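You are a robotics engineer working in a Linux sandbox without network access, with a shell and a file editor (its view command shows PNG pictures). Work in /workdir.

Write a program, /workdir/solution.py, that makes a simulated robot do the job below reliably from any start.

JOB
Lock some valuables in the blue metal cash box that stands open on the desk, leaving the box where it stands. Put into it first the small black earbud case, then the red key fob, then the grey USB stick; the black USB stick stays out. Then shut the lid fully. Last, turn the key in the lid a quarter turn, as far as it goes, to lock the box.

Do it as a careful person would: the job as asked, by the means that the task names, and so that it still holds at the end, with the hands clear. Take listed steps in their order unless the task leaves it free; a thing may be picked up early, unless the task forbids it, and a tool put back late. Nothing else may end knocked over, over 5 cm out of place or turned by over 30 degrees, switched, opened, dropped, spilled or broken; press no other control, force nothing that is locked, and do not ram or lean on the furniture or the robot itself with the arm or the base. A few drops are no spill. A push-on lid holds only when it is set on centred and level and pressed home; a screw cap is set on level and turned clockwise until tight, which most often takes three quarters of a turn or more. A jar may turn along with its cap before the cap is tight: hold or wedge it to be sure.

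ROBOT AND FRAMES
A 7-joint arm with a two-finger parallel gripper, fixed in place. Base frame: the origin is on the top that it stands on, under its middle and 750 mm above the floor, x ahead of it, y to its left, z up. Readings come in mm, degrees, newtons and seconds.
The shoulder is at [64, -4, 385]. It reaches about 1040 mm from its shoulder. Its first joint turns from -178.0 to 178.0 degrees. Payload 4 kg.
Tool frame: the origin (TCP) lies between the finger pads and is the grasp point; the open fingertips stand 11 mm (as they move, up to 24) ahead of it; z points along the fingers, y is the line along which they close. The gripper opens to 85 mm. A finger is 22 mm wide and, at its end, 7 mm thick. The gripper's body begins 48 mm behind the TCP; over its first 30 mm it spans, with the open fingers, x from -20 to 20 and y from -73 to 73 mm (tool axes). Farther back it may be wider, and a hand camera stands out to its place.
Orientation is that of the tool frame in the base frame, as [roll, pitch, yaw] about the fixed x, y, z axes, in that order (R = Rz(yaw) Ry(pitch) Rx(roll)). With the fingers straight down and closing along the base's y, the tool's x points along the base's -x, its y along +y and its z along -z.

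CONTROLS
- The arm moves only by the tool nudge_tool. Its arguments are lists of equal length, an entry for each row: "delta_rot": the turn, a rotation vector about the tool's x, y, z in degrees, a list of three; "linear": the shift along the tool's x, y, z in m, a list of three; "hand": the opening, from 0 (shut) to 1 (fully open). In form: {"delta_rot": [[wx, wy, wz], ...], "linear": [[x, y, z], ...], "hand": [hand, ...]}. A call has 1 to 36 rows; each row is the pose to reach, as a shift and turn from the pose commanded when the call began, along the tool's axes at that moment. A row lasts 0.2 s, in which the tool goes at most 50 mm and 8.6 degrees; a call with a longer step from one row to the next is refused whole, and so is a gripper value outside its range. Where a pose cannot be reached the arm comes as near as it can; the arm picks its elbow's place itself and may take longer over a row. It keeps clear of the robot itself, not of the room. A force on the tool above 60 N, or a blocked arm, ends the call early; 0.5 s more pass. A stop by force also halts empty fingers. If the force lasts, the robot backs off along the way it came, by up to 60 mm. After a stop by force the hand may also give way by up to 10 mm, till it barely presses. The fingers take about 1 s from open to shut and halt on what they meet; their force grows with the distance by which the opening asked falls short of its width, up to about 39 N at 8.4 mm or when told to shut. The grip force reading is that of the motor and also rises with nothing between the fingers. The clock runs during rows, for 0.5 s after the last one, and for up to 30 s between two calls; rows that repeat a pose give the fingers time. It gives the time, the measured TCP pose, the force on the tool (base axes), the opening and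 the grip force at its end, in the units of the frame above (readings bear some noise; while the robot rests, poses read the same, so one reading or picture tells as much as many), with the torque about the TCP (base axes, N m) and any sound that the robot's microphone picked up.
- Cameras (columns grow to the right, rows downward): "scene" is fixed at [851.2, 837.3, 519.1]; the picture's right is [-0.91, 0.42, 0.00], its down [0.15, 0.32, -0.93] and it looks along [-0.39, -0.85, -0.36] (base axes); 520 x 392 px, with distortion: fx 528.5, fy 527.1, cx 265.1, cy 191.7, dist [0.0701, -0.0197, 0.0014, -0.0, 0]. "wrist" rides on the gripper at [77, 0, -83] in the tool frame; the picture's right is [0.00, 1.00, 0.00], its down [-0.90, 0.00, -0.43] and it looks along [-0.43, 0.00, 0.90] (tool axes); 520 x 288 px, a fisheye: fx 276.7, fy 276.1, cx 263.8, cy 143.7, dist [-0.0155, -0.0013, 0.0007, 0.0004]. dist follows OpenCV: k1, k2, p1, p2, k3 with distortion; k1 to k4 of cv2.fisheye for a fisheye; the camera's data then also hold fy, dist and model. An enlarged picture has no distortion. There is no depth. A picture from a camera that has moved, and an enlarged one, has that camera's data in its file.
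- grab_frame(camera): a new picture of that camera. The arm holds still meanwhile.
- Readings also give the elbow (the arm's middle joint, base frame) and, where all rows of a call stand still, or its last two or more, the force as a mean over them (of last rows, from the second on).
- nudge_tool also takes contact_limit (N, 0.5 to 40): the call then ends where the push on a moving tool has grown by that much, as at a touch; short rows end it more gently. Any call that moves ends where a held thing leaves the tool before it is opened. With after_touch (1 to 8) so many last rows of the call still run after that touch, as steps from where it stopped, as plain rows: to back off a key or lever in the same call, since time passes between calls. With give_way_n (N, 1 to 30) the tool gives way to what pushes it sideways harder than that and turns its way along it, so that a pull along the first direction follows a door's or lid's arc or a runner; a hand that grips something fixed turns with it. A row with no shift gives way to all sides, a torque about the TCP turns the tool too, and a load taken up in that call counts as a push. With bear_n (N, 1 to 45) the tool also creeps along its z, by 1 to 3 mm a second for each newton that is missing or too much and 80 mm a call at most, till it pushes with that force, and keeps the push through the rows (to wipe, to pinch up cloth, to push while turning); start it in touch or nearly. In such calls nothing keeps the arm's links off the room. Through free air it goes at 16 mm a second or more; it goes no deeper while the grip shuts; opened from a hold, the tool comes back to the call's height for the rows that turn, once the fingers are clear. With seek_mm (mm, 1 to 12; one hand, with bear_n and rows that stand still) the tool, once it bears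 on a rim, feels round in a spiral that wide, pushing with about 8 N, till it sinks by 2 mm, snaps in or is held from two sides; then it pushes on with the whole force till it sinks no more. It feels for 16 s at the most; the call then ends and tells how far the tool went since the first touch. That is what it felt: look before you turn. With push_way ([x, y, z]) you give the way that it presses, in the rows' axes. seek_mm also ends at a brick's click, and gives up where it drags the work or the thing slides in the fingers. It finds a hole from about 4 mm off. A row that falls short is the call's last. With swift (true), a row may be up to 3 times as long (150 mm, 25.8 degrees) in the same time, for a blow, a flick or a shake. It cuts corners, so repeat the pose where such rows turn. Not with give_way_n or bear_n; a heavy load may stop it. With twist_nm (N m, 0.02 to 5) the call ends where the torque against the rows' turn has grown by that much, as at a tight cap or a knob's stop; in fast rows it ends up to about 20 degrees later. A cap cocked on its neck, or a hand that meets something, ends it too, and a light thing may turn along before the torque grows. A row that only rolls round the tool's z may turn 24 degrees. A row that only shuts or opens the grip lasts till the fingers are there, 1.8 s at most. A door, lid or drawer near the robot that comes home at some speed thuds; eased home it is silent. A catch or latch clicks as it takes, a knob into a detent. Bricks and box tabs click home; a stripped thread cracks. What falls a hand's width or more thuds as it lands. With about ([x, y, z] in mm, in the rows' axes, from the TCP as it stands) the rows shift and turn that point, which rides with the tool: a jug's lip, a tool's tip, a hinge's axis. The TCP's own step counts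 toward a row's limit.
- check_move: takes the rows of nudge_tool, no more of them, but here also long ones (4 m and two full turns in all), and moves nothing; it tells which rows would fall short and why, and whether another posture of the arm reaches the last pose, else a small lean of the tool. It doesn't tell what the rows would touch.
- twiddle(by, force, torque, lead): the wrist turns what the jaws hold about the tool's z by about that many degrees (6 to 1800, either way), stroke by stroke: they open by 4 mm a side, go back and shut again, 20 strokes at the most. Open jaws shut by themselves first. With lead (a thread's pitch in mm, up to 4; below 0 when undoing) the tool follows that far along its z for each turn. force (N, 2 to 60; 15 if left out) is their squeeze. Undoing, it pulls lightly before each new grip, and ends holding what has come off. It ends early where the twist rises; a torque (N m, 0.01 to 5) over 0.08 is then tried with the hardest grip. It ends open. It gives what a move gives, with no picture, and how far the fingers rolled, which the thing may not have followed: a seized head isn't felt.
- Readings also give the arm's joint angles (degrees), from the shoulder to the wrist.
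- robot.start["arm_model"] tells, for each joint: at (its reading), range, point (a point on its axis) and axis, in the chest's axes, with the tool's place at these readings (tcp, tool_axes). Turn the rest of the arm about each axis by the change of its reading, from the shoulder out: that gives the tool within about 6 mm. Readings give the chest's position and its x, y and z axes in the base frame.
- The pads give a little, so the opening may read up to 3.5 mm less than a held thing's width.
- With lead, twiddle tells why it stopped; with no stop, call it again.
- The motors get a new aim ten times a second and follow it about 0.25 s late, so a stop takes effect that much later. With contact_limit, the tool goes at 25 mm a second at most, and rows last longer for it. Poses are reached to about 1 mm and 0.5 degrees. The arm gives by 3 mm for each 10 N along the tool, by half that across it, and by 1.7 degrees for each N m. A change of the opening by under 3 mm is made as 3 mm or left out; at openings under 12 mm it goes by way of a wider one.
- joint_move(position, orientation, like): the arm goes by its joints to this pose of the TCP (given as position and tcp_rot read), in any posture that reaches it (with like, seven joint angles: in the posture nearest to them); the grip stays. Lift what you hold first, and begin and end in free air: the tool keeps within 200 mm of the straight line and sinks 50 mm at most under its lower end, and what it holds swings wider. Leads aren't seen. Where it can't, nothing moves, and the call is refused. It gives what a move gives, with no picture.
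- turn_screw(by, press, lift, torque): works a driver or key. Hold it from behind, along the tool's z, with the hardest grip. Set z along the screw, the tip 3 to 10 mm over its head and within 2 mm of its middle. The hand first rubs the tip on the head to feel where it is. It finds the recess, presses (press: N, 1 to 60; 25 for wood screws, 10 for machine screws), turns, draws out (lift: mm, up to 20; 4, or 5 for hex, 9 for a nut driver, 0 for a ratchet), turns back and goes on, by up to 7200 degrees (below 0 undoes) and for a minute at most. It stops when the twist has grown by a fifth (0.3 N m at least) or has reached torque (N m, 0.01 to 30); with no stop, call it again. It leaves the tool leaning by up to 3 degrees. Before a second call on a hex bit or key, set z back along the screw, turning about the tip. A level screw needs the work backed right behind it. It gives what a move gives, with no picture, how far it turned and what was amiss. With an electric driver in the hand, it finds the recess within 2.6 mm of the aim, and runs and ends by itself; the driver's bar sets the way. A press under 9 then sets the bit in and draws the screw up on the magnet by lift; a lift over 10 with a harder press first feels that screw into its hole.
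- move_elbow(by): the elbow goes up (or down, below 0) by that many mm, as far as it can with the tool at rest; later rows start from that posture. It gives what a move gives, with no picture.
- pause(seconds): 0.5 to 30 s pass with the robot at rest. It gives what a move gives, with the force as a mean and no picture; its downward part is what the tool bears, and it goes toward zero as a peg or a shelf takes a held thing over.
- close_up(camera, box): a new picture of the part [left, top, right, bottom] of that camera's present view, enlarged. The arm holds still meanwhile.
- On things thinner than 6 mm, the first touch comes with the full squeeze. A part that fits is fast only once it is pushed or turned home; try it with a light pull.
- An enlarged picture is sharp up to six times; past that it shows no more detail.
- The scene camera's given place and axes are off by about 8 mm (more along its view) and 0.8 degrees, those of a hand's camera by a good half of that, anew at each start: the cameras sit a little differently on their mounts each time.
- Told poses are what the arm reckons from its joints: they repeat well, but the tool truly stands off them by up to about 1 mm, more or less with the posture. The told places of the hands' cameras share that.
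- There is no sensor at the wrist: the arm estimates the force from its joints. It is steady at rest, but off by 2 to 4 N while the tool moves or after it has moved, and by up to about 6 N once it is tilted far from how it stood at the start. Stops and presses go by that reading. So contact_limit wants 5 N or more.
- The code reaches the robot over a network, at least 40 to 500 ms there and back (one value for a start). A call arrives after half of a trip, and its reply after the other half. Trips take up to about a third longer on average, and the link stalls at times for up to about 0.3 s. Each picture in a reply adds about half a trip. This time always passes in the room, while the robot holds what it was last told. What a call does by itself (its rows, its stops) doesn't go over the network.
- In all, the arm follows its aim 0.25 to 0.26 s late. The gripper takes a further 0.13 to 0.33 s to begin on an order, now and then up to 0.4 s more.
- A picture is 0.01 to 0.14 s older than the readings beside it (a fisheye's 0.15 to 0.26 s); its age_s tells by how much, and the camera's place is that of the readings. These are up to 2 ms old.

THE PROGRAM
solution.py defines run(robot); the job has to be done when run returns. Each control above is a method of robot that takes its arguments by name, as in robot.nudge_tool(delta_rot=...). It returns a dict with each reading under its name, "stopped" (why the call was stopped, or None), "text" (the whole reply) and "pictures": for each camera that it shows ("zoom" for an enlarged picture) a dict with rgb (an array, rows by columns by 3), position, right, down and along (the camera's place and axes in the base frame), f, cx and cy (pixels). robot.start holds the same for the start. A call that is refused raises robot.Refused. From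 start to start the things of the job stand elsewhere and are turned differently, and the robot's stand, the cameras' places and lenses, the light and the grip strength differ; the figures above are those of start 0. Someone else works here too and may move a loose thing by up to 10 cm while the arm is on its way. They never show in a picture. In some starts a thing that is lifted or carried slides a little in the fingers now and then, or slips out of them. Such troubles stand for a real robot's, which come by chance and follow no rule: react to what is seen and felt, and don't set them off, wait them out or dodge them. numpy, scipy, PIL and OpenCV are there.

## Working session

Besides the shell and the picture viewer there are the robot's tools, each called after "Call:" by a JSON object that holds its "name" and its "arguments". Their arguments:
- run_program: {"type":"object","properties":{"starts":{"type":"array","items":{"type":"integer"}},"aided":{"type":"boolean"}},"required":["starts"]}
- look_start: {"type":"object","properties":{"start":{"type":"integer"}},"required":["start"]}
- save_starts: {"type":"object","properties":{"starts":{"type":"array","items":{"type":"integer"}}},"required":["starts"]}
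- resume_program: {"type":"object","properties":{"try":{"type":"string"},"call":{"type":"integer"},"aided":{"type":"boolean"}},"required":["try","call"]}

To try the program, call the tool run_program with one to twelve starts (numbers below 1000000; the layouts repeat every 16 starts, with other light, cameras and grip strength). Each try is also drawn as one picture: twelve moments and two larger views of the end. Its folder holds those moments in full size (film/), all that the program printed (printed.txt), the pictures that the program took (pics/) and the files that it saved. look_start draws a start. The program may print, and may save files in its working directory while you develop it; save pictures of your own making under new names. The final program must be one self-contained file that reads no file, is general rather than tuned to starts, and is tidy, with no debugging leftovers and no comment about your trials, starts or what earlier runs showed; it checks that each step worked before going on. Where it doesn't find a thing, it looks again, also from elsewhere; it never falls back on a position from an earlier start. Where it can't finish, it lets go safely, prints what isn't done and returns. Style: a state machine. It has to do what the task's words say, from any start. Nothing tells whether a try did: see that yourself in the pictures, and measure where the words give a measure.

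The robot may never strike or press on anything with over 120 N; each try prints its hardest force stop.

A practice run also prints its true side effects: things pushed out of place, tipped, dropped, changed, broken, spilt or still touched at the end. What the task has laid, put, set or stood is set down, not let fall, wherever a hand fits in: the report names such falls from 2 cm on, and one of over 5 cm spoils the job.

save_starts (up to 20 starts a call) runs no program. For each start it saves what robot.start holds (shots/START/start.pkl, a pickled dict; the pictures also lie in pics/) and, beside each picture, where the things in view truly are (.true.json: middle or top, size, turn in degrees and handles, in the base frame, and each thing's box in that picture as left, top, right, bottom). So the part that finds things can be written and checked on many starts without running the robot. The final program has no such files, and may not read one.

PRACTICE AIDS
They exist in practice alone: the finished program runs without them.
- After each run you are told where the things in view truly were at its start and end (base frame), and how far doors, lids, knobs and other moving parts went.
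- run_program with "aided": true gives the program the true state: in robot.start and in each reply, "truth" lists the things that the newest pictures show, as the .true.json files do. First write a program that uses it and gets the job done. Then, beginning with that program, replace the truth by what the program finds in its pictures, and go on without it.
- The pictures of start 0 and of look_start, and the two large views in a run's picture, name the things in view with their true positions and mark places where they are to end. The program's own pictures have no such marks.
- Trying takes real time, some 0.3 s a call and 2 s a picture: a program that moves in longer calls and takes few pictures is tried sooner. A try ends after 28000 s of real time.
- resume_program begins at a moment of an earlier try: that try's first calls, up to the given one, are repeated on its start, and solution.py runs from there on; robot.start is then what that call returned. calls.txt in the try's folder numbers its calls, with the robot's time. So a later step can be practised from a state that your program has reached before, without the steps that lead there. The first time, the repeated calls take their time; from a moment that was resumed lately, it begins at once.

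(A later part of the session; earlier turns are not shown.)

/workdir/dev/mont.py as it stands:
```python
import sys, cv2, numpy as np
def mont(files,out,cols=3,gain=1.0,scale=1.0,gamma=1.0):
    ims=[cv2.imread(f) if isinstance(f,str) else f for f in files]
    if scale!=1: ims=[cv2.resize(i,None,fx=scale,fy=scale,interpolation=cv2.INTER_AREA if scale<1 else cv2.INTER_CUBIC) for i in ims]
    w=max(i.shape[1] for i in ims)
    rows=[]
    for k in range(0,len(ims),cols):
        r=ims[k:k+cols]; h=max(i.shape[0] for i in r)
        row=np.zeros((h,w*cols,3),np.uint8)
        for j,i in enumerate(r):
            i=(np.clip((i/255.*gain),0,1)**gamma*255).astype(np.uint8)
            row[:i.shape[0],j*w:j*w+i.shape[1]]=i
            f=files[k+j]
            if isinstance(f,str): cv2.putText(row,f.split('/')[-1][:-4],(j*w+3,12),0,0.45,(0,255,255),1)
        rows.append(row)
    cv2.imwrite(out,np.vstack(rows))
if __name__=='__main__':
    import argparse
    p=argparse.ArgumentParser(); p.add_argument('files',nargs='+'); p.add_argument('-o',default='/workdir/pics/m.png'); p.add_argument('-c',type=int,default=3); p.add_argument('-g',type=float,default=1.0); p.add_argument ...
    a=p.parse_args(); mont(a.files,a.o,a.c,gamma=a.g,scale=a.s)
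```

```bash
cd /workdir; cat > dev/base.py <<'EOF'
import numpy as np, pickle
from scipy.spatial.transform import Rotation as Rot
np.set_printoptions(precision=1,suppress=True,linewidth=170)
def pose(r):
    return np.array(r['position'],float), Rot.from_euler('xyz', r['tcp_rot'], degrees=True).as_matrix()
def rz(a): return Rot.from_euler('z',a,degrees=True).as_matrix()
def rx(a): return Rot.from_euler('x',a,degrees=True).as_matrix()
def ry(a): return Rot.from_euler('y',a,degrees=True).as_matrix()
class A:
    def __init__(s, robot):
        s.r=robot; s.last=robot.start; s.hand=1.0; s.log=[]; s.T={}; s.upd(robot.start)
    def upd(s,r):
        for t in r.get('truth') or []: s.T[t['name']]=t
    def show(s,tag=''):
        r=s.last; s.upd(r)
        print(tag,r['time_s'],r['position'],r['tcp_rot'],'F',r['ft_force'],'T',r['wrist_torque'],'w',r['grip_width'],r['grip_force'],r['joint angles'],r['stopped'],{k:v for k,v in r.items() if 'sound' in k or 'heard' in k},'lid',s.T.get('cash box lid',{}).get('now'),'key',s.T.get('cash box key',{}).get('now'),s.T['cash box']['centre'],s.T['cash box']['yaw'],s.T['cash box']['tilt'])
    def go(s,p,R,hand=None,step=45,rstep=8,hold=1,**kw):
        if hand is not None: s.hand=hand
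        while True:
            p0,R0=pose(s.last)
            d=R0.T@(np.array(p)-p0); w=Rot.from_matrix(R0.T@R).as_rotvec(degrees=True)
            n=int(max(1,np.ceil(np.linalg.norm(d)/step),np.ceil(np.linalg.norm(w)/rstep)))
            m=min(n,36-hold)
            fr=[(i+1)/n for i in range(m)]
            fr+=[fr[-1]]*hold
            s.last=s.r.nudge_tool(delta_rot=[(w*f).tolist() for f in fr],linear=[(d*f/1000).tolist() for f in fr],hand=[s.hand]*len(fr),**kw)
            s.show('go')
            if m==n or s.last['stopped']: return s.last
    def jm(s,p,R,like=None):
        kw={} if like is None else dict(like=[float(x) for x in like])
        s.last=s.r.joint_move(position=[float(x) for x in p],orientation=Rot.from_matrix(R).as_euler('xyz',degrees=True).tolist(),**kw); s.show('jm'); return s.last
    def zoom(s,cam,pt,half):
        import cv2
        if cam=='scene': c=s.r.start['pictures']['scene']; pos=c['position']; M=np.array([c['right'],c['down'],c['along']])
        else:
            c=s.r.start['pictures']['wrist']; p0,R0=pose(s.r.start); p,R=pose(s.last)
            pos=p+R@R0.T@(c['position']-p0); M=np.array([c['right'],c['down'],c['along']])@R0@R.T
        v=M@(np.array(pt)-pos)
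        if cam=='scene': uv=v[:2]/v[2]
        else: r=np.hypot(*v[:2]); uv=v[:2]/r*np.arctan2(r,v[2])
        u,w=uv*c['f']+[c['cx'],c['cy']]; h=half/np.linalg.norm(v)*c['f']
        H,W=c['rgb'].shape[:2]
        box=[int(max(0,u-h)),int(max(0,w-h)),int(min(W,u+h)),int(min(H,w+h))]
        r=s.r.close_up(camera=cam,box=box); s.upd(r); print('zoom',cam,box,r['text'],[k for k in r]); return r
def down(yaw,tilt=0):
    return rz(yaw)@np.diag([-1.,1,-1])@ry(tilt)
EOF
cat dev/base.py - > solution.py <<'EOF'
def run(robot):
    a=A(robot)
    b=a.T['cash box']; c=np.array([*b['centre'][:2],0.]); yaw=b['yaw']; Rb=rz(yaw)
    B=lambda x,y,z: c+Rb@np.array([x,y,z],float)
    L=lambda th,x,u,n: B(x,77-u*np.cos(np.radians(th))+n*np.sin(np.radians(th)),61+u*np.sin(np.radians(th))+n*np.cos(np.radians(th)))
    a.go([450,200,450],down(-20))
    a.go(B(0,0,330),down(yaw-90)); a.zoom('wrist',B(0,30,80),170)
    a.go(B(0,150,330),down(yaw-90)); a.zoom('wrist',L(100,0,140,10),60)
    a.go(B(0,110,300),down(yaw-180)); a.zoom('wrist',L(100,0,140,10),60); a.zoom('wrist',B(0,30,80),170)
    a.go(B(0,-40,300),down(yaw-270)); a.zoom('wrist',L(100,0,140,10),60); a.zoom('wrist',B(0,30,80),170)
    R=down(yaw-180)
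    a.go(B(0,150,300),R,hand=0)
    a.zoom('scene',B(0,150,370),130)
    a.go(L(100,0,165,30)+[0,0,22],R)
    a.zoom('scene',L(100,0,165,30),100)
    for th in [100,97,94,90,85,80,70,60,50]:
        r=a.go(L(th,0,165,15)+[0,0,22],R,step=4,hold=3)
        if th in(90,70,50): a.zoom('scene',B(0,30,150),150); a.show()
    print(r['text'])
    a.go(L(50,0,165,15)+[0,0,100],R)
    a.zoom('scene',B(0,30,150),150); a.show()
EOF
```

```text
(no output)
```

Call:
{"name": "run_program", "arguments": {"starts": [0], "aided": true}}

```text
start 0: the program ran to its end; ended at 38 s after 29 calls; force stops 0; side effects: none; picture: runs/003_start0/film.png
truly, at the start (base frame, mm): earbud case middle [804.0, 26.0, 13.0], turned -109.0 degrees; cash box middle [479.0, 89.0, 30.0], turned 40.0 degrees; key fob middle [705.0, 110.0, 6.0], turned -55.0 degrees; USB stick middle [180.0, -222.0, 4.0], turned 180.0 degrees; cash box lid middle [418.0, 162.0, 138.0], turned to 100.0 degrees (shut 0.0, open 100.0); cash box key middle [403.0, 180.0, 178.0], turned to 90.0 degrees (shut 0.0, open 90.0)
truly, at the end (base frame, mm): earbud case middle [804.0, 26.0, 13.0], turned -109.0 degrees; cash box middle [479.0, 89.0, 30.0], turned 40.0 degrees; key fob middle [705.0, 110.0, 6.0], turned -55.0 degrees; USB stick middle [180.0, -222.0, 4.0], turned 180.0 degrees; cash box lid middle [460.0, 112.0, 125.0], turned to 50.5 degrees (shut 0.0, open 100.0); cash box key middle [469.0, 101.0, 168.0], turned to 90.0 degrees (shut 0.0, open 90.0); monitor middle [537.0, -135.0, 211.0], turned 180.0 degrees; coin middle [515.0, 66.0, 5.0], turned 44.0 degrees; coin middle [484.0, 107.0, 5.0], turned 36.0 degrees; coin middle [446.0, 79.0, 5.0], turned 42.0 degrees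; coin middle [481.0, 27.0, 5.0], turned 44.0 degrees; coin middle [555.0, 94.0, 5.0], turned 35.0 degrees; coin middle [452.0, 1.0, 6.0], turned 35.0 degrees; monitor cord middle [652.0, -242.0, 57.0]
truly, parts that move: cash box lid turns from 0 (shut) to 100 (open) degrees: 100 at the start, 50.5 to 100 on the way, 50.5 at the end; cash box key turns from 0 (shut) to 90 (open) degrees: 90 at the start, 90 to 90 on the way, 90 at the end; desk drawer key turns from 0 (shut) to 90 (open) degrees: 0 at the start, 0 to 0 on the way, 0 at the end
 F [-1.0, -0.3, -1.5] T [-0.15, -0.21, 0.06] w 0.0 28.2 [40.0, 25.3, 28.0, 109.2, -15.5, 49.4, 35.9] None {} lid 79.0 key 90.0 [479.0, 89.0, 30.0] 40.0 0
go 30.5 [456.3, 115.5, 243.4] [179.8, -0.2, 40.0] F [-1.1, -0.7, 0.7] T [-0.03, -0.33, 0.17] w 0.0 28.4 [36.1, 26.6, 27.7, 108.0, -15.9, 48.9, 39.6] None {} lid 70.2 key 90.0 [479.0, 89.0, 30.0] 40.0 0
zoom scene [206, 133, 381, 309] 2.23 times; it has an f, cx and cy of its own ['stopped', 'text', '2.23 times; it has an f, cx and cy of its own', 'truth', 'pictures']
 30.5 [456.3, 115.5, 243.4] [179.8, -0.2, 40.0] F [-1.1, -0.7, 0.7] T [-0.03, -0.33, 0.17] w 0.0 28.4 [36.1, 26.6, 27.7, 108.0, -15.9, 48.9, 39.6] None {} lid 70.2 key 90.0 [479.0, 89.0, 30.0] 40.0 0
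go 33.4 [474.0, 95.2, 233.5] [-179.7, 0.0, 40.0] F [-1.0, 0.0, -0.1] T [-0.01, -0.22, 0.08] w 0.0 28.6 [32.5, 29.3, 28.3, 106.1, -18.1, 49.2, 44.8] None {} lid 60.8 key 90.0 [479.0, 89.0, 30.0] 40.0 0
go 36.1 [490.3, 74.8, 219.1] [179.8, 0.2, 40.0] F [-0.9, 0.1, -0.6] T [-0.15, -0.13, 0.2] w 0.0 28.3 [28.8, 31.9, 27.5, 104.8, -18.8, 47.9, 47.9] None {} lid 50.5 key 90.0 [479.0, 89.0, 30.0] 40.0 0
zoom scene [206, 133, 381, 309] 2.23 times; it has an f, cx and cy of its own ['stopped', 'text', '2.23 times; it has an f, cx and cy of its own', 'truth', 'pictures']
 36.1 [490.3, 74.8, 219.1] [179.8, 0.2, 40.0] F [-0.9, 0.1, -0.6] T [-0.15, -0.13, 0.2] w 0.0 28.3 [28.8, 31.9, 27.5, 104.8, -18.8, 47.9, 47.9] None {} lid 50.5 key 90.0 [479.0, 89.0, 30.0] 40.0 0
time_s: 36.1
position: [490.3, 74.8, 219.1]
tcp_rot: [179.8, 0.2, 40.0]
ft_force: [-0.9, 0.1, -0.6]
mean force: [-0.88, 0.13, -0.41]
wrist_torque: [-0.15, -0.13, 0.2]
grip_width: 0.0
grip_force: 28.3
joint angles: [28.8, 31.9, 27.5, 104.8, -18.8, 47.9, 47.9]
elbow: [259.9, 103.2, 741.1]
joints allow a turn about the tool's z of: [270.0, -200.0]
chest position: [0.1, 0.0, 384.8]
chest axes: [[1.0, 0.0, 0.0], [0.0, 1.0, 0.0], [0.0, 0.0, 1.0]]
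go 37.4 [490.3, 75.5, 297.4] [179.8, 0.1, 40.0] F [-0.9, -0.8, -0.2] T [0.17, -0.49, -0.04] w 0.0 28.5 [30.7, 25.0, 29.5, 98.5, -13.6, 60.1, 43.4] None {} lid 50.5 key 90.0 [479.0, 89.0, 30.0] 40.0 0
zoom scene [206, 133, 381, 309] 2.23 times; it has an f, cx and cy of its own ['stopped', 'text', '2.23 times; it has an f, cx and cy of its own', 'truth', 'pictures']
 37.4 [490.3, 75.5, 297.4] [179.8, 0.1, 40.0] F [-0.9, -0.8, -0.2] T [0.17, -0.49, -0.04] w 0.0 28.5 [30.7, 25.0, 29.5, 98.5, -13.6, 60.1, 43.4] None {} lid 50.5 key 90.0 [479.0, 89.0, 30.0] 40.0 0
```

```bash
cd /workdir; grep "^go" runs/003_start0/printed.txt | cut -c1-200; cd runs/003_start0/pics; ls *.png; python3 /workdir/dev/mont.py $(ls *zoom.png | head -9) -g 0.8
```

```text
go 1.6 [449.6, 199.7, 450.6] [179.9, -0.1, 160.2] F [-0.9, 0.5, 0.0] T [-0.33, -0.1, -0.05] w 85.2 0.1 [31.8, 17.1, 7.0, 77.9, -2.2, 85.1, 135.3] None {} lid 100.0 key 90.0 [479.0, 89.0, 30.0] 40.0 0
go 3.1 [478.5, 88.7, 329.8] [-179.8, 0.0, 129.9] F [-0.9, 1.3, -1.2] T [-0.09, -0.1, -0.05] w 85.2 0.1 [23.6, 20.6, 16.2, 96.3, -6.1, 64.2, 124.2] None {} lid 100.0 key 90.0 [479.0, 89.0, 30.0] 40.0 0
go 4.8 [383.1, 204.9, 329.6] [180.0, 0.4, 129.9] F [-0.2, -0.5, -0.9] T [-0.06, -0.39, 0.12] w 85.2 0.1 [40.6, 14.7, 10.1, 104.5, -2.4, 61.0, 100.3] None {} lid 100.0 key 90.0 [479.0, 89.0, 30.0] 40.0
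go 8.1 [408.9, 172.5, 300.1] [-179.8, 0.0, 40.1] F [-0.3, -0.5, -1.0] T [-0.02, -0.01, 0.2] w 85.2 0.0 [49.2, 18.9, 30.3, 107.0, -11.4, 57.1, 26.1] None {} lid 100.0 key 90.0 [479.0, 89.0, 30.0] 40.0 
go 11.5 [504.5, 58.7, 299.5] [-179.7, 0.1, -50.0] F [-1.4, 0.2, -0.6] T [-0.21, -0.3, -0.07] w 85.2 0.0 [41.1, 31.0, 51.6, 96.8, -26.7, 65.2, -31.9] None {} lid 100.0 key 90.0 [479.0, 89.0, 30.0] 40.0
go 14.9 [382.4, 204.2, 300.4] [179.9, 0.2, 39.9] F [0.3, 0.3, 0.4] T [-0.01, -0.13, 0.0] w 0.0 28.4 [56.2, 18.1, 30.9, 108.2, -10.8, 56.7, 19.4] None {} lid 100.0 key 90.0 [479.0, 89.0, 30.0] 40.0 0
go 16.1 [392.1, 192.1, 239.5] [-179.9, 0.0, 39.9] F [-1.3, 0.1, 0.1] T [0.03, -0.32, 0.08] w 0.0 27.9 [50.8, 24.0, 28.1, 113.4, -15.5, 46.2, 25.9] None {} lid 100.0 key 90.0 [479.0, 89.0, 30.0] 40.0 0
go 18.2 [401.6, 181.3, 243.7] [-179.9, 0.0, 39.8] F [-1.3, 1.1, 0.6] T [-0.12, -0.26, -0.16] w 0.0 28.8 [48.7, 23.9, 28.2, 112.5, -15.3, 47.1, 27.8] None {} lid 97.8 key 90.0 [479.0, 89.0, 30.0] 40.0 
go 20.0 [407.2, 174.7, 244.7] [-179.9, 0.0, 40.3] F [-0.9, 0.3, 0.9] T [0.07, -0.07, -0.02] w 0.0 28.6 [47.4, 24.0, 28.1, 112.1, -15.2, 47.5, 29.3] None {} lid 94.9 key 90.0 [479.0, 89.0, 30.0] 40.0 0
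go 21.7 [412.4, 169.0, 246.8] [179.6, -0.3, 39.8] F [-1.9, 0.8, -1.7] T [-0.26, -0.43, -0.08] w 0.0 28.1 [46.8, 23.9, 28.5, 111.9, -14.8, 47.4, 29.4] None {} lid 92.4 key 90.0 [479.0, 89.0, 30.0] 40.0
go 23.7 [419.8, 159.3, 248.2] [-179.9, 0.0, 39.9] F [-0.6, 1.0, -1.3] T [-0.28, 0.03, 0.11] w 0.0 28.5 [44.5, 24.2, 28.2, 110.9, -15.1, 48.5, 31.6] None {} lid 88.5 key 90.0 [479.0, 89.0, 30.0] 40.0 0
go 25.8 [429.5, 148.5, 248.3] [-180.0, 0.3, 40.3] F [-0.8, 1.2, -0.4] T [-0.18, -0.2, 0.06] w 0.0 28.2 [42.4, 24.8, 28.1, 109.8, -15.0, 49.2, 33.8] None {} lid 83.7 key 90.0 [479.0, 89.0, 30.0] 40.0 0
go 27.7 [438.6, 137.2, 248.0] [-179.8, 0.0, 40.0] F [-1.0, -0.3, -1.5] T [-0.15, -0.21, 0.06] w 0.0 28.2 [40.0, 25.3, 28.0, 109.2, -15.5, 49.4, 35.9] None {} lid 79.0 key 90.0 [479.0, 89.0, 30.0] 40.0
go 30.5 [456.3, 115.5, 243.4] [179.8, -0.2, 40.0] F [-1.1, -0.7, 0.7] T [-0.03, -0.33, 0.17] w 0.0 28.4 [36.1, 26.6, 27.7, 108.0, -15.9, 48.9, 39.6] None {} lid 70.2 key 90.0 [479.0, 89.0, 30.0] 40.0 
go 33.4 [474.0, 95.2, 233.5] [-179.7, 0.0, 40.0] F [-1.0, 0.0, -0.1] T [-0.01, -0.22, 0.08] w 0.0 28.6 [32.5, 29.3, 28.3, 106.1, -18.1, 49.2, 44.8] None {} lid 60.8 key 90.0 [479.0, 89.0, 30.0] 40.0 0
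go 36.1 [490.3, 74.8, 219.1] [179.8, 0.2, 40.0] F [-0.9, 0.1, -0.6] T [-0.15, -0.13, 0.2] w 0.0 28.3 [28.8, 31.9, 27.5, 104.8, -18.8, 47.9, 47.9] None {} lid 50.5 key 90.0 [479.0, 89.0, 30.0] 40.0 0
go 37.4 [490.3, 75.5, 297.4] [179.8, 0.1, 40.0] F [-0.9, -0.8, -0.2] T [0.17, -0.49, -0.04] w 0.0 28.5 [30.7, 25.0, 29.5, 98.5, -13.6, 60.1, 43.4] None {} lid 50.5 key 90.0 [479.0, 89.0, 30.0] 40.0 0
000_scene.png
000_wrist.png
003_zoom.png
005_zoom.png
008_zoom.png
009_zoom.png
011_zoom.png
012_zoom.png
015_zoom.png
017_zoom.png
023_zoom.png
028_zoom.png
032_zoom.png
034_zoom.png
```

View /workdir/pics/m.png

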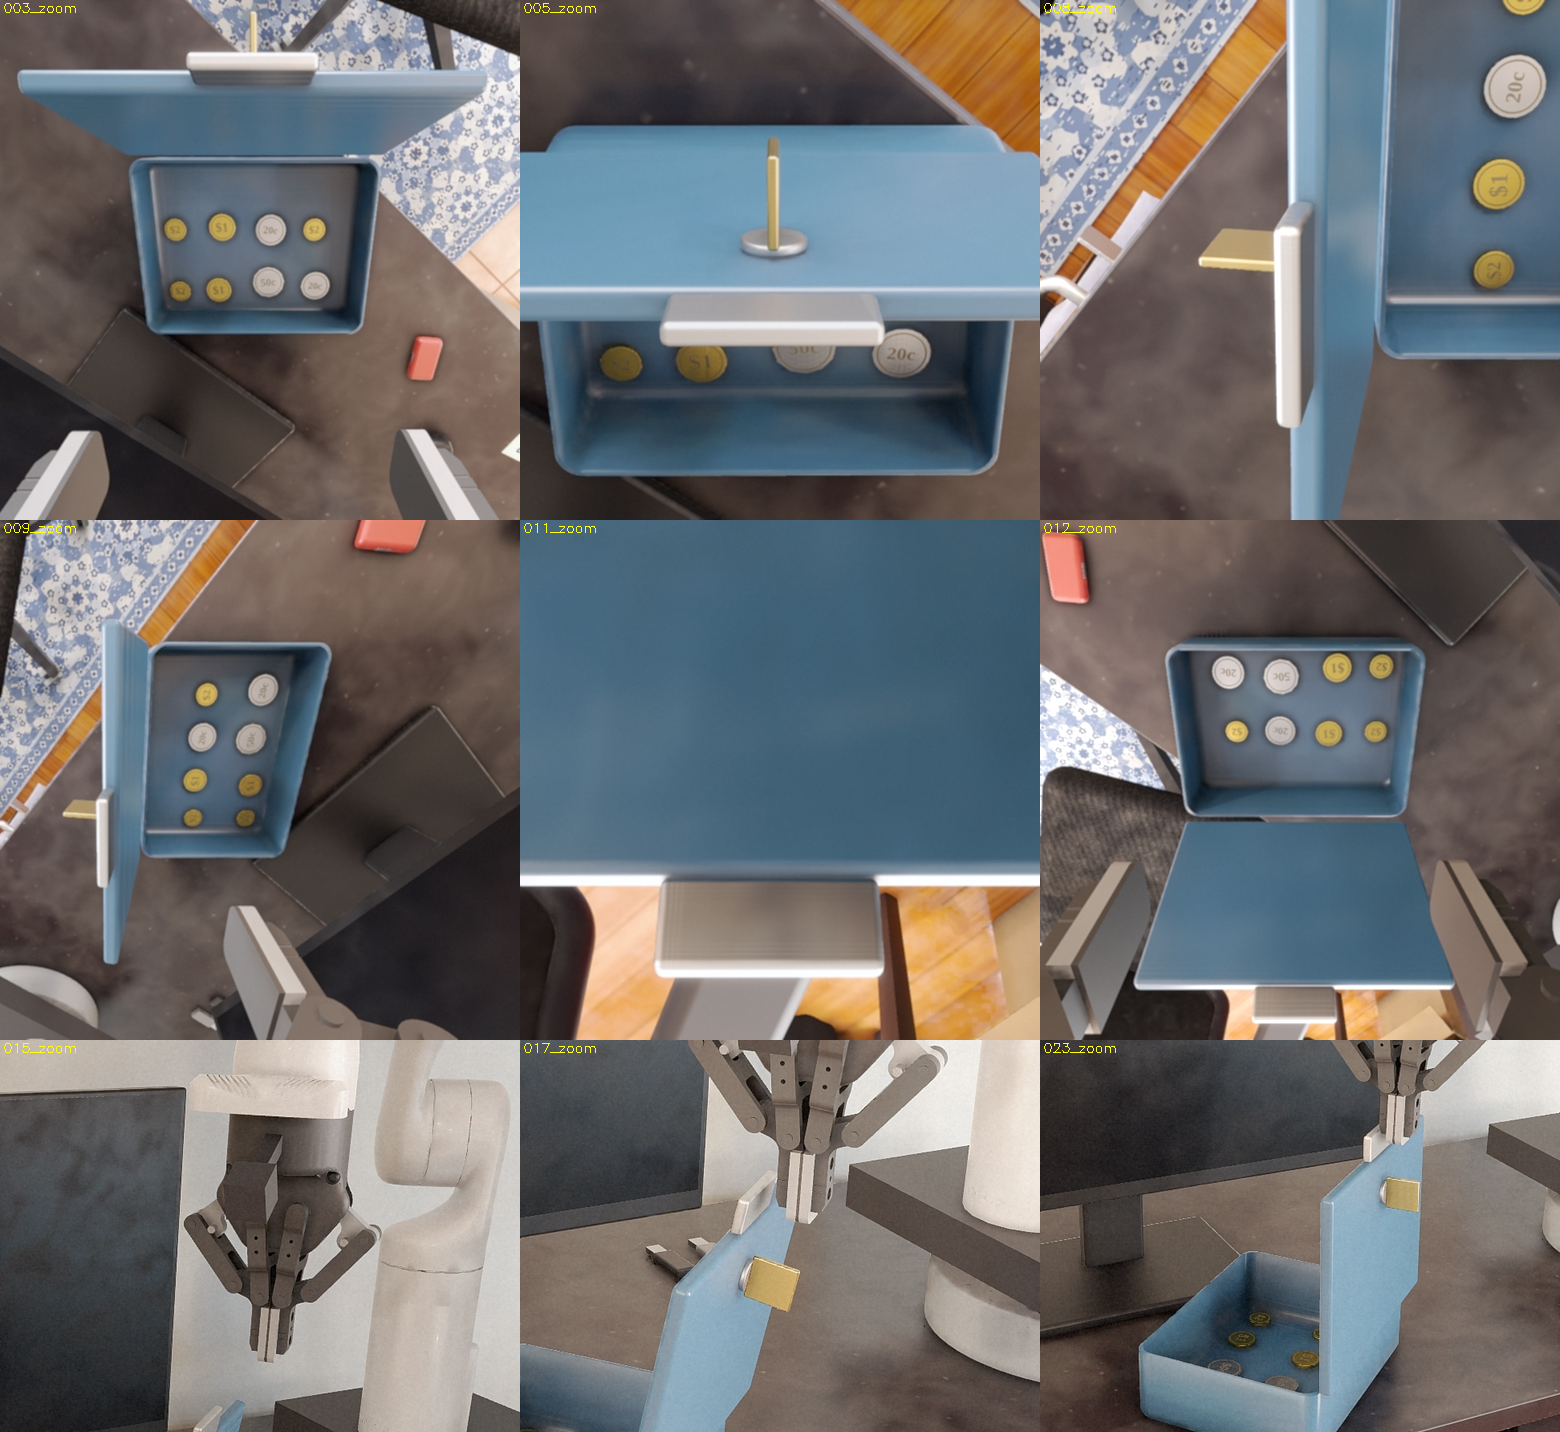

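```bash
cd /workdir; tail -3 runs/003_start0/calls.txt; cat dev/base.py - > solution.py <<'EOF'
def run(robot):
    a=A(robot); a.hand=0
    b=a.T['cash box']; c=np.array([*b['centre'][:2],0.]); yaw=b['yaw']; Rb=rz(yaw)
    B=lambda x,y,z: c+Rb@np.array([x,y,z],float)
    L=lambda th,x,u,n: B(x,77-u*np.cos(np.radians(th))+n*np.sin(np.radians(th)),61+u*np.sin(np.radians(th))+n*np.cos(np.radians(th)))
    R=down(yaw-180)
    for th in [50,45,40,35,30,25,20,15,10,5]:
        r=a.go(L(th,0,165,13)+[0,0,22],R,step=5,hold=3)
    r=a.go(L(0,0,165,0)+[0,0,20],R,step=3,hold=1,contact_limit=6); print(r['text'])
    r=a.last=robot.pause(seconds=0.6); a.show()
    a.go(B(0,-45,170),R,hand=0.4)
    r=robot.grab_frame(camera='wrist'); robot.close_up(camera='wrist',box=[150,0,380,230])
    robot.close_up(camera='scene',box=[200,180,380,330])
    a.go(B(0,-45,92),R,step=15)
    robot.close_up(camera='scene',box=[220,200,320,280])
    r=a.go(B(0,-45,92),R,hand=0,hold=3); print(r['text'])
    robot.close_up(camera='scene',box=[220,200,320,280])
    for ang in [10,30,60,80,85,88,90,92,94]:
        r=a.go(B(0,-45,92),rz(ang)@R,rstep=4,hold=3)
    print(r['text'])
    r=a.go(B(0,-45,92),rz(92)@R,hand=0.4,hold=3)
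    a.go(B(0,-45,200),rz(92)@R)
    robot.close_up(camera='scene',box=[200,180,380,330]);robot.close_up(camera='wrist',box=[150,0,380,230])
EOF
```

```text
27 36.2 s close_up
28 37.4 s nudge_tool
29 37.5 s close_up
```

Call:
{"name": "resume_program", "arguments": {"try": "003_start0", "call": 28, "aided": true}}

```text
start 0: the program ran to its end; ended at 86 s after 33 calls; force stops 0; side effects: none; picture: runs/004_start0/film.png
truly, at the start (base frame, mm): earbud case middle [804.0, 26.0, 13.0], turned -109.0 degrees; cash box middle [479.0, 89.0, 30.0], turned 40.0 degrees; key fob middle [705.0, 110.0, 6.0], turned -55.0 degrees; USB stick middle [180.0, -222.0, 4.0], turned 180.0 degrees; cash box lid middle [418.0, 162.0, 138.0], turned to 100.0 degrees (shut 0.0, open 100.0); cash box key middle [403.0, 180.0, 178.0], turned to 90.0 degrees (shut 0.0, open 90.0)
truly, at the end (base frame, mm): earbud case middle [804.0, 26.0, 13.0], turned -109.0 degrees; cash box middle [479.0, 89.0, 30.0], turned 40.0 degrees; key fob middle [705.0, 110.0, 6.0], turned -55.0 degrees; USB stick middle [180.0, -222.0, 4.0], turned 180.0 degrees; cash box lid middle [480.0, 87.0, 65.0], turned to -0.0 degrees (shut 0.0, open 100.0); cash box key middle [508.0, 54.0, 82.0], turned to 0.8 degrees (shut 0.0, open 90.0); monitor middle [537.0, -135.0, 211.0], turned 180.0 degrees; monitor cord middle [652.0, -242.0, 57.0]; desk drawer key middle [255.0, 203.0, -78.0], turned to 0.0 degrees (shut 0.0, open 90.0); USB stick middle [220.0, -222.0, 4.0], turned 180.0 degrees; PIN note middle [910.0, 120.0, 1.0], its own corners [[933.0, 155.0, 0.0], [875.0, 143.0, 0.0], [887.0, 84.0, 0.0], [946.0, 97.0, 0.0]], 100% lying open
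truly, parts that move: cash box lid turns from 0 (shut) to 100 (open) degrees: 100 at the start, -0 to 100 on the way, -0 at the end; cash box key turns from 0 (shut) to 90 (open) degrees: 90 at the start, -0 to 90 on the way, 0.8 at the end; desk drawer key turns from 0 (shut) to 90 (open) degrees: 0 at the start, 0 to 0 on the way, 0 at the end
, 70.2] F [-2.1, -0.2, 14.9] T [0.23, -0.2, -0.07] w 24.0 39.2 [14.6, 45.9, 11.6, 106.0, -16.7, 29.9, 78.3] None {} lid -0.0 key 59.8 [479.0, 89.0, 30.0] 40.0 0
go 73.2 [508.0, 54.9, 94.3] [179.9, -0.2, 99.8] F [-3.4, 0.0, 18.9] T [0.16, 0.02, 0.09] w 24.0 38.0 [10.0, 45.5, 4.9, 106.0, -7.7, 28.8, 100.0] None {} lid -0.0 key 30.4 [479.0, 89.0, 30.0] 40.0 0
go 75.6 [507.8, 54.9, 94.3] [-180.0, 0.0, 120.0] F [-5.8, 1.5, 23.2] T [-0.14, -0.28, 0.05] w 24.0 38.6 [6.6, 45.6, -0.4, 105.7, 0.6, 28.7, 112.7] None {} lid -0.0 key 10.3 [479.0, 89.0, 30.0] 40.0 0
go 77.2 [507.7, 54.9, 94.2] [180.0, 0.1, 125.1] F [-7.3, -0.5, 27.7] T [0.24, -0.08, -0.01] w 24.0 39.0 [5.8, 45.6, -1.6, 105.8, 2.6, 28.5, 115.8] None {} lid -0.0 key 5.4 [479.0, 89.0, 30.0] 40.0 0
go 78.5 [507.7, 54.8, 94.2] [180.0, 0.0, 127.7] F [-8.4, 0.4, 32.6] T [0.33, -0.37, -0.18] w 24.0 38.7 [5.2, 45.7, -2.4, 105.7, 3.6, 28.7, 117.6] None {} lid -0.0 key 2.8 [479.0, 89.0, 30.0] 40.0 0
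go 79.9 [507.8, 54.8, 94.2] [-180.0, -0.1, 130.3] F [-9.4, 1.1, 38.0] T [0.29, 0.22, -0.12] w 24.0 38.5 [4.6, 45.8, -3.2, 105.6, 4.7, 28.9, 119.3] None {} lid -0.0 key 0.2 [479.0, 89.0, 30.0] 40.0 0
go 81.3 [507.8, 54.8, 94.2] [-180.0, 0.1, 131.0] F [-10.4, 0.5, 42.3] T [0.33, 0.3, -0.52] w 24.0 39.1 [4.6, 45.8, -3.3, 105.7, 5.1, 28.6, 119.7] None {} lid -0.0 key -0.0 [479.0, 89.0, 30.0] 40.0 0
go 82.6 [508.1, 54.5, 94.1] [180.0, 0.1, 134.3] F [-13.4, 1.4, 46.3] T [0.23, -0.09, -0.34] w 24.0 38.9 [4.0, 45.8, -4.2, 105.7, 6.4, 28.7, 121.8] None {} lid -0.0 key -0.0 [479.0, 89.0, 30.0] 40.0 0
time_s: 82.6
position: [508.1, 54.5, 94.1]
tcp_rot: [180.0, 0.1, 134.3]
ft_force: [-13.4, 1.4, 46.3]
mean force: [-13.24, 1.78, 46.45]
wrist_torque: [0.23, -0.09, -0.34]
grip_width: 24.0
grip_force: 38.9
joint angles: [4.0, 45.8, -4.2, 105.7, 6.4, 28.7, 121.8]
elbow: [361.0, 15.9, 678.0]
joints allow a turn about the tool's z of: [360.0, -100.0]
chest position: [-0.2, 0.0, 384.8]
chest axes: [[1.0, 0.0, 0.0008], [0.0, 1.0, 0.0001], [-0.0008, -0.0001, 1.0]]
go 84.5 [508.4, 54.6, 90.9] [-180.0, 0.1, 133.2] F [-10.7, 2.6, 45.0] T [0.08, -0.08, 0.34] w 38.9 14.3 [4.2, 46.3, -3.9, 105.6, 6.1, 28.4, 120.9] None {} lid -0.0 key 0.8 [479.0, 89.0, 30.0] 40.0 0
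go 85.4 [506.5, 51.3, 141.4] [-179.8, -0.4, 132.1] F [0.2, -0.5, -0.5] T [0.14, -0.07, -0.11] w 30.4 0.2 [3.5, 40.1, -4.0, 104.7, 4.0, 35.8, 122.2] stopped in row 3: the held thing left the tool; the commanded pose is now the measured one {} lid -0.0 key 0.8 [479.0, 89.0, 30.0] 40.0 0
```

```bash
cd /workdir; cut -c1-230 runs/004_start0/printed.txt | grep -v "^chest\|^elbow\|^joint" | head -70; cd runs/004_start0/pics; ls *.png; python3 /workdir/dev/mont.py $(ls *zoom.png | tail -6) -g 0.8
```

```text
go 41.8 [490.9, 75.4, 217.1] [-179.9, -0.2, 39.9] F [-1.1, -0.8, -0.8] T [0.18, -0.28, 0.25] w 0.0 28.2 [28.4, 32.0, 27.3, 105.0, -19.5, 47.6, 48.5] None {} lid 50.2 key 90.0 [479.0, 89.0, 30.0] 40.0 0
go 43.5 [499.1, 65.8, 209.1] [-179.9, -0.2, 39.9] F [-1.2, -0.4, -0.5] T [0.18, -0.21, 0.34] w 0.0 28.3 [26.4, 33.4, 26.7, 104.2, -20.0, 46.9, 50.2] None {} lid 45.1 key 90.0 [479.0, 89.0, 30.0] 40.0 0
go 45.3 [505.2, 57.0, 198.8] [179.8, 0.2, 40.0] F [-0.8, 0.5, -0.4] T [-0.1, -0.16, 0.13] w 0.0 28.1 [25.0, 35.0, 26.2, 103.6, -20.2, 46.1, 51.3] None {'heard': 'thud'} lid -0.0 key 90.0 [479.0, 89.0, 30.0] 40.0 0
go 47.1 [511.8, 50.5, 188.6] [179.8, 0.2, 40.0] F [-0.1, 0.4, 0.1] T [-0.27, -0.09, 0.05] w 0.0 28.3 [23.4, 36.6, 25.5, 102.9, -20.8, 45.2, 52.5] None {} lid -0.0 key 90.0 [479.0, 89.0, 30.0] 40.0 0
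go 48.8 [516.5, 43.5, 176.6] [-179.6, -0.1, 40.0] F [-0.9, -0.1, -0.2] T [0.07, -0.15, 0.46] w 0.0 29.1 [21.0, 38.1, 24.2, 102.5, -21.9, 44.2, 54.6] None {} lid -0.0 key 90.0 [479.0, 89.0, 30.0] 40.0 0
go 50.6 [522.3, 37.6, 164.5] [-180.0, -0.3, 40.0] F [-1.0, 0.3, 0.6] T [-0.07, -0.26, 0.42] w 0.0 28.9 [19.9, 39.6, 23.6, 102.4, -22.5, 42.4, 55.6] None {} lid -0.0 key 90.0 [479.0, 89.0, 30.0] 40.0 0
go 52.4 [526.6, 32.2, 151.4] [179.8, 0.2, 40.0] F [-1.1, 0.3, 0.5] T [0.14, -0.15, 0.26] w 0.0 28.3 [19.0, 41.5, 23.1, 101.8, -22.7, 41.4, 56.1] None {} lid -0.0 key 90.0 [479.0, 89.0, 30.0] 40.0 0
go 54.1 [529.5, 29.1, 138.7] [179.8, 0.2, 40.0] F [-0.9, 0.2, -0.5] T [0.06, -0.31, 0.28] w 0.0 28.9 [18.0, 43.0, 22.2, 101.6, -23.3, 40.0, 56.8] None {} lid -0.0 key 90.0 [479.0, 89.0, 30.0] 40.0 0
go 56.1 [532.6, 24.6, 124.4] [-179.6, -0.1, 40.4] F [-0.8, -0.7, -0.3] T [-0.04, -0.2, 0.19] w 0.0 28.1 [16.8, 45.0, 22.0, 101.2, -25.6, 39.1, 60.0] None {} lid -0.0 key 90.0 [479.0, 89.0, 30.0] 40.0 0
go 57.9 [535.0, 23.1, 109.8] [180.0, -0.3, 40.0] F [-0.7, 0.3, 0.5] T [-0.15, -0.35, 0.06] w 0.0 28.2 [16.2, 46.6, 21.2, 101.5, -26.4, 36.7, 60.3] None {} lid -0.0 key 90.0 [479.0, 89.0, 30.0] 40.0 0
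go 60.1 [534.3, 22.5, 92.9] [179.8, 0.2, 39.9] F [-0.2, -0.4, 1.0] T [0.11, -0.11, 0.03] w 0.0 29.3 [15.9, 48.5, 20.4, 101.5, -26.7, 34.7, 60.3] stopped in row 9: the force on the tool changed by as much as was asked; the commande
time_s: 60.1
position: [534.3, 22.5, 92.9]
tcp_rot: [179.8, 0.2, 39.9]
ft_force: [-0.2, -0.4, 1.0]
wrist_torque: [0.11, -0.11, 0.03]
grip_width: 0.0
grip_force: 29.3
stopped in row 9: the force on the tool changed by as much as was asked; the commanded pose now lies on the row's line, as far along as the tool got
 61.3 [534.6, 22.7, 92.9] [179.8, 0.1, 40.0] F [0.1, -0.2, 0.3] T [0.1, -0.11, 0.04] w 0.0 29.0 [15.9, 48.5, 20.4, 101.5, -26.7, 34.7, 60.3] None {} lid -0.0 key 90.0 [479.0, 89.0, 30.0] 40.0 0
go 62.5 [508.6, 53.8, 169.9] [-179.9, 0.0, 40.0] F [-1.3, -0.4, -0.4] T [0.03, -0.51, 0.07] w 34.0 0.1 [22.8, 38.1, 24.1, 104.4, -22.2, 42.2, 53.5] None {} lid -0.0 key 90.0 [479.0, 89.0, 30.0] 40.0 0
go 64.8 [508.2, 55.2, 93.0] [-179.9, 0.0, 40.1] F [-1.4, 0.1, 3.8] T [-0.04, -0.17, 0.31] w 34.0 0.0 [20.0, 46.8, 19.8, 106.2, -27.9, 31.9, 58.2] None {} lid -0.0 key 90.0 [479.0, 89.0, 30.0] 40.0 0
go 66.2 [508.6, 54.5, 94.0] [179.9, -0.2, 39.8] F [0.2, 0.1, 7.0] T [-0.11, -0.02, 0.1] w 24.0 38.8 [19.9, 46.6, 19.8, 106.5, -28.1, 31.5, 58.1] None {} lid -0.0 key 90.0 [479.0, 89.0, 30.0] 40.0 0
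time_s: 66.2
position: [508.6, 54.5, 94.0]
tcp_rot: [179.9, -0.2, 39.8]
ft_force: [0.2, 0.1, 7.0]
mean force: [0.17, -0.13, 6.58]
wrist_torque: [-0.11, -0.02, 0.1]
grip_width: 24.0
grip_force: 38.8
go 68.1 [508.6, 54.7, 94.0] [179.9, 0.0, 49.6] F [-1.7, -0.8, 10.9] T [0.03, -0.38, 0.09] w 24.0 38.8 [18.3, 46.4, 17.2, 106.1, -24.4, 31.1, 64.6] None {} lid -0.0 key 80.2 [479.0, 89.0, 30.0] 40.0 0
go 70.5 [508.3, 54.9, 94.0] [-180.0, 0.1, 70.2] F [-2.1, -0.2, 14.9] T [0.23, -0.2, -0.07] w 24.0 39.2 [14.6, 45.9, 11.6, 106.0, -16.7, 29.9, 78.3] None {} lid -0.0 key 59.8 [479.0, 89.0, 30.0] 40.0 0
go 73.2 [508.0, 54.9, 94.3] [179.9, -0.2, 99.8] F [-3.4, 0.0, 18.9] T [0.16, 0.02, 0.09] w 24.0 38.0 [10.0, 45.5, 4.9, 106.0, -7.7, 28.8, 100.0] None {} lid -0.0 key 30.4 [479.0, 89.0, 30.0] 40.0 0
go 75.6 [507.8, 54.9, 94.3] [-180.0, 0.0, 120.0] F [-5.8, 1.5, 23.2] T [-0.14, -0.28, 0.05] w 24.0 38.6 [6.6, 45.6, -0.4, 105.7, 0.6, 28.7, 112.7] None {} lid -0.0 key 10.3 [479.0, 89.0, 30.0] 40.0 0
go 77.2 [507.7, 54.9, 94.2] [180.0, 0.1, 125.1] F [-7.3, -0.5, 27.7] T [0.24, -0.08, -0.01] w 24.0 39.0 [5.8, 45.6, -1.6, 105.8, 2.6, 28.5, 115.8] None {} lid -0.0 key 5.4 [479.0, 89.0, 30.0] 40.0 0
go 78.5 [507.7, 54.8, 94.2] [180.0, 0.0, 127.7] F [-8.4, 0.4, 32.6] T [0.33, -0.37, -0.18] w 24.0 38.7 [5.2, 45.7, -2.4, 105.7, 3.6, 28.7, 117.6] None {} lid -0.0 key 2.8 [479.0, 89.0, 30.0] 40.0 0
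go 79.9 [507.8, 54.8, 94.2] [-180.0, -0.1, 130.3] F [-9.4, 1.1, 38.0] T [0.29, 0.22, -0.12] w 24.0 38.5 [4.6, 45.8, -3.2, 105.6, 4.7, 28.9, 119.3] None {} lid -0.0 key 0.2 [479.0, 89.0, 30.0] 40.0 0
go 81.3 [507.8, 54.8, 94.2] [-180.0, 0.1, 131.0] F [-10.4, 0.5, 42.3] T [0.33, 0.3, -0.52] w 24.0 39.1 [4.6, 45.8, -3.3, 105.7, 5.1, 28.6, 119.7] None {} lid -0.0 key -0.0 [479.0, 89.0, 30.0] 40.0 0
go 82.6 [508.1, 54.5, 94.1] [180.0, 0.1, 134.3] F [-13.4, 1.4, 46.3] T [0.23, -0.09, -0.34] w 24.0 38.9 [4.0, 45.8, -4.2, 105.7, 6.4, 28.7, 121.8] None {} lid -0.0 key -0.0 [479.0, 89.0, 30.0] 40.0 0
time_s: 82.6
position: [508.1, 54.5, 94.1]
tcp_rot: [180.0, 0.1, 134.3]
ft_force: [-13.4, 1.4, 46.3]
mean force: [-13.24, 1.78, 46.45]
wrist_torque: [0.23, -0.09, -0.34]
grip_width: 24.0
grip_force: 38.9
go 84.5 [508.4, 54.6, 90.9] [-180.0, 0.1, 133.2] F [-10.7, 2.6, 45.0] T [0.08, -0.08, 0.34] w 38.9 14.3 [4.2, 46.3, -3.9, 105.6, 6.1, 28.4, 120.9] None {} lid -0.0 key 0.8 [479.0, 89.0, 30.0] 40.0 0
go 85.4 [506.5, 51.3, 141.4] [-179.8, -0.4, 132.1] F [0.2, -0.5, -0.5] T [0.14, -0.07, -0.11] w 30.4 0.2 [3.5, 40.1, -4.0, 104.7, 4.0, 35.8, 122.2] stopped in row 3: the held thing left the tool; the commanded pose is now the meas
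052_wrist.png
053_zoom.png
054_zoom.png
057_zoom.png
059_zoom.png
074_zoom.png
075_zoom.png
```

View /workdir/pics/m.png

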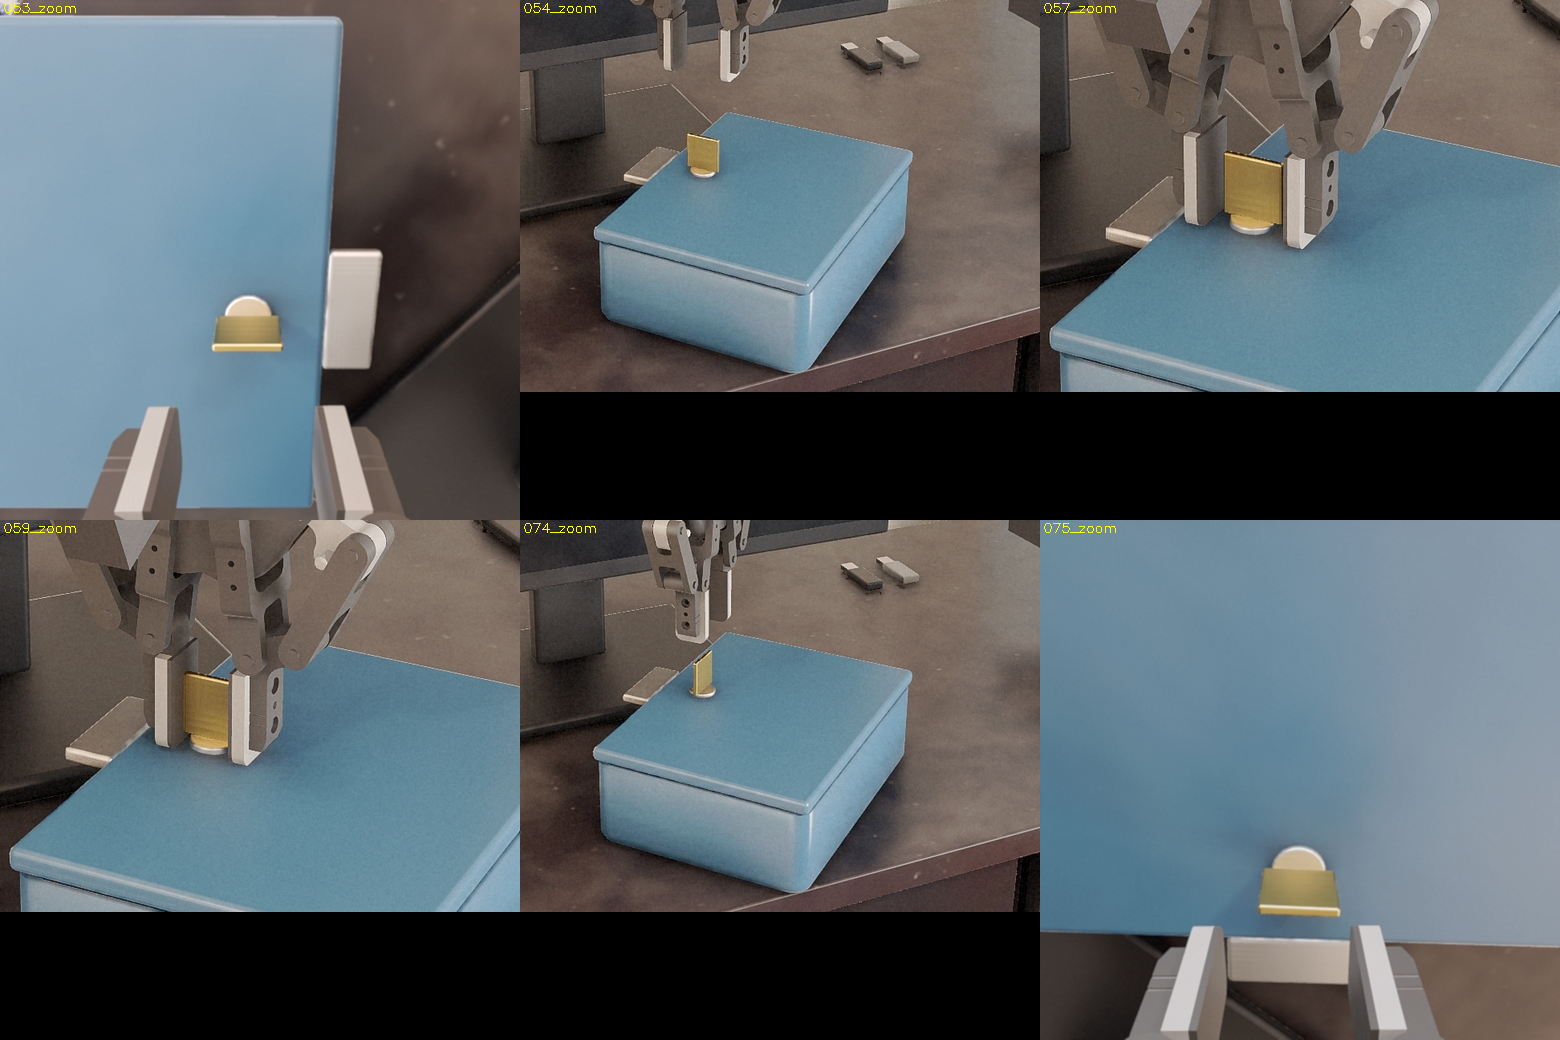

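```bash
cd /workdir; cat dev/base.py - > solution.py <<'EOF'
def run(robot):
    a=A(robot)
    def cu(cam,box):
        try:
            r=robot.close_up(camera=cam,box=box); a.upd(r); z=r['pictures']['zoom']; print(box,r['text'],z['f'],z['cx'],z['cy'],z['rgb'].shape)
        except robot.Refused as e: print('refused',e)
    cu('scene',[0,0,520,392])
    a.go([380,320,520],down(0))
    for p,yaw,tilt,like in [([400,100,520],-90,0,[15,10,0,70,0,100,75]),([400,100,520],180,0,[15,10,0,70,0,100,-15]),([400,100,520],180,0,[35,14,20,70,0,100,5]),([700,50,480],-90,0,[5,40,0,30,0,100,75]),([700,50,480],0,-15,[5,40,0,30,0,100,170]),([250,-170,520],90,0,[-40,0,0,90,0,90,-50]),([250,-170,520],180,0,[-40,0,0,90,0,90,40]),([600,-200,520],180,0,[-20,30,0,50,0,100,20]),([600,-160,520],90,0,[-20,30,0,50,0,100,-70]),([200,200,500],180,0,[55,0,0,90,0,90,-55])]:
        try:
            r=a.jm(p,down(yaw,tilt),like)
        except robot.Refused as e: print('refused',e); continue
        cu('wrist',[100,0,420,288])
    print(r['text'])
    cu('wrist',[0,0,520,288])
    print(a.T)
EOF
```

```text
(no output)
```

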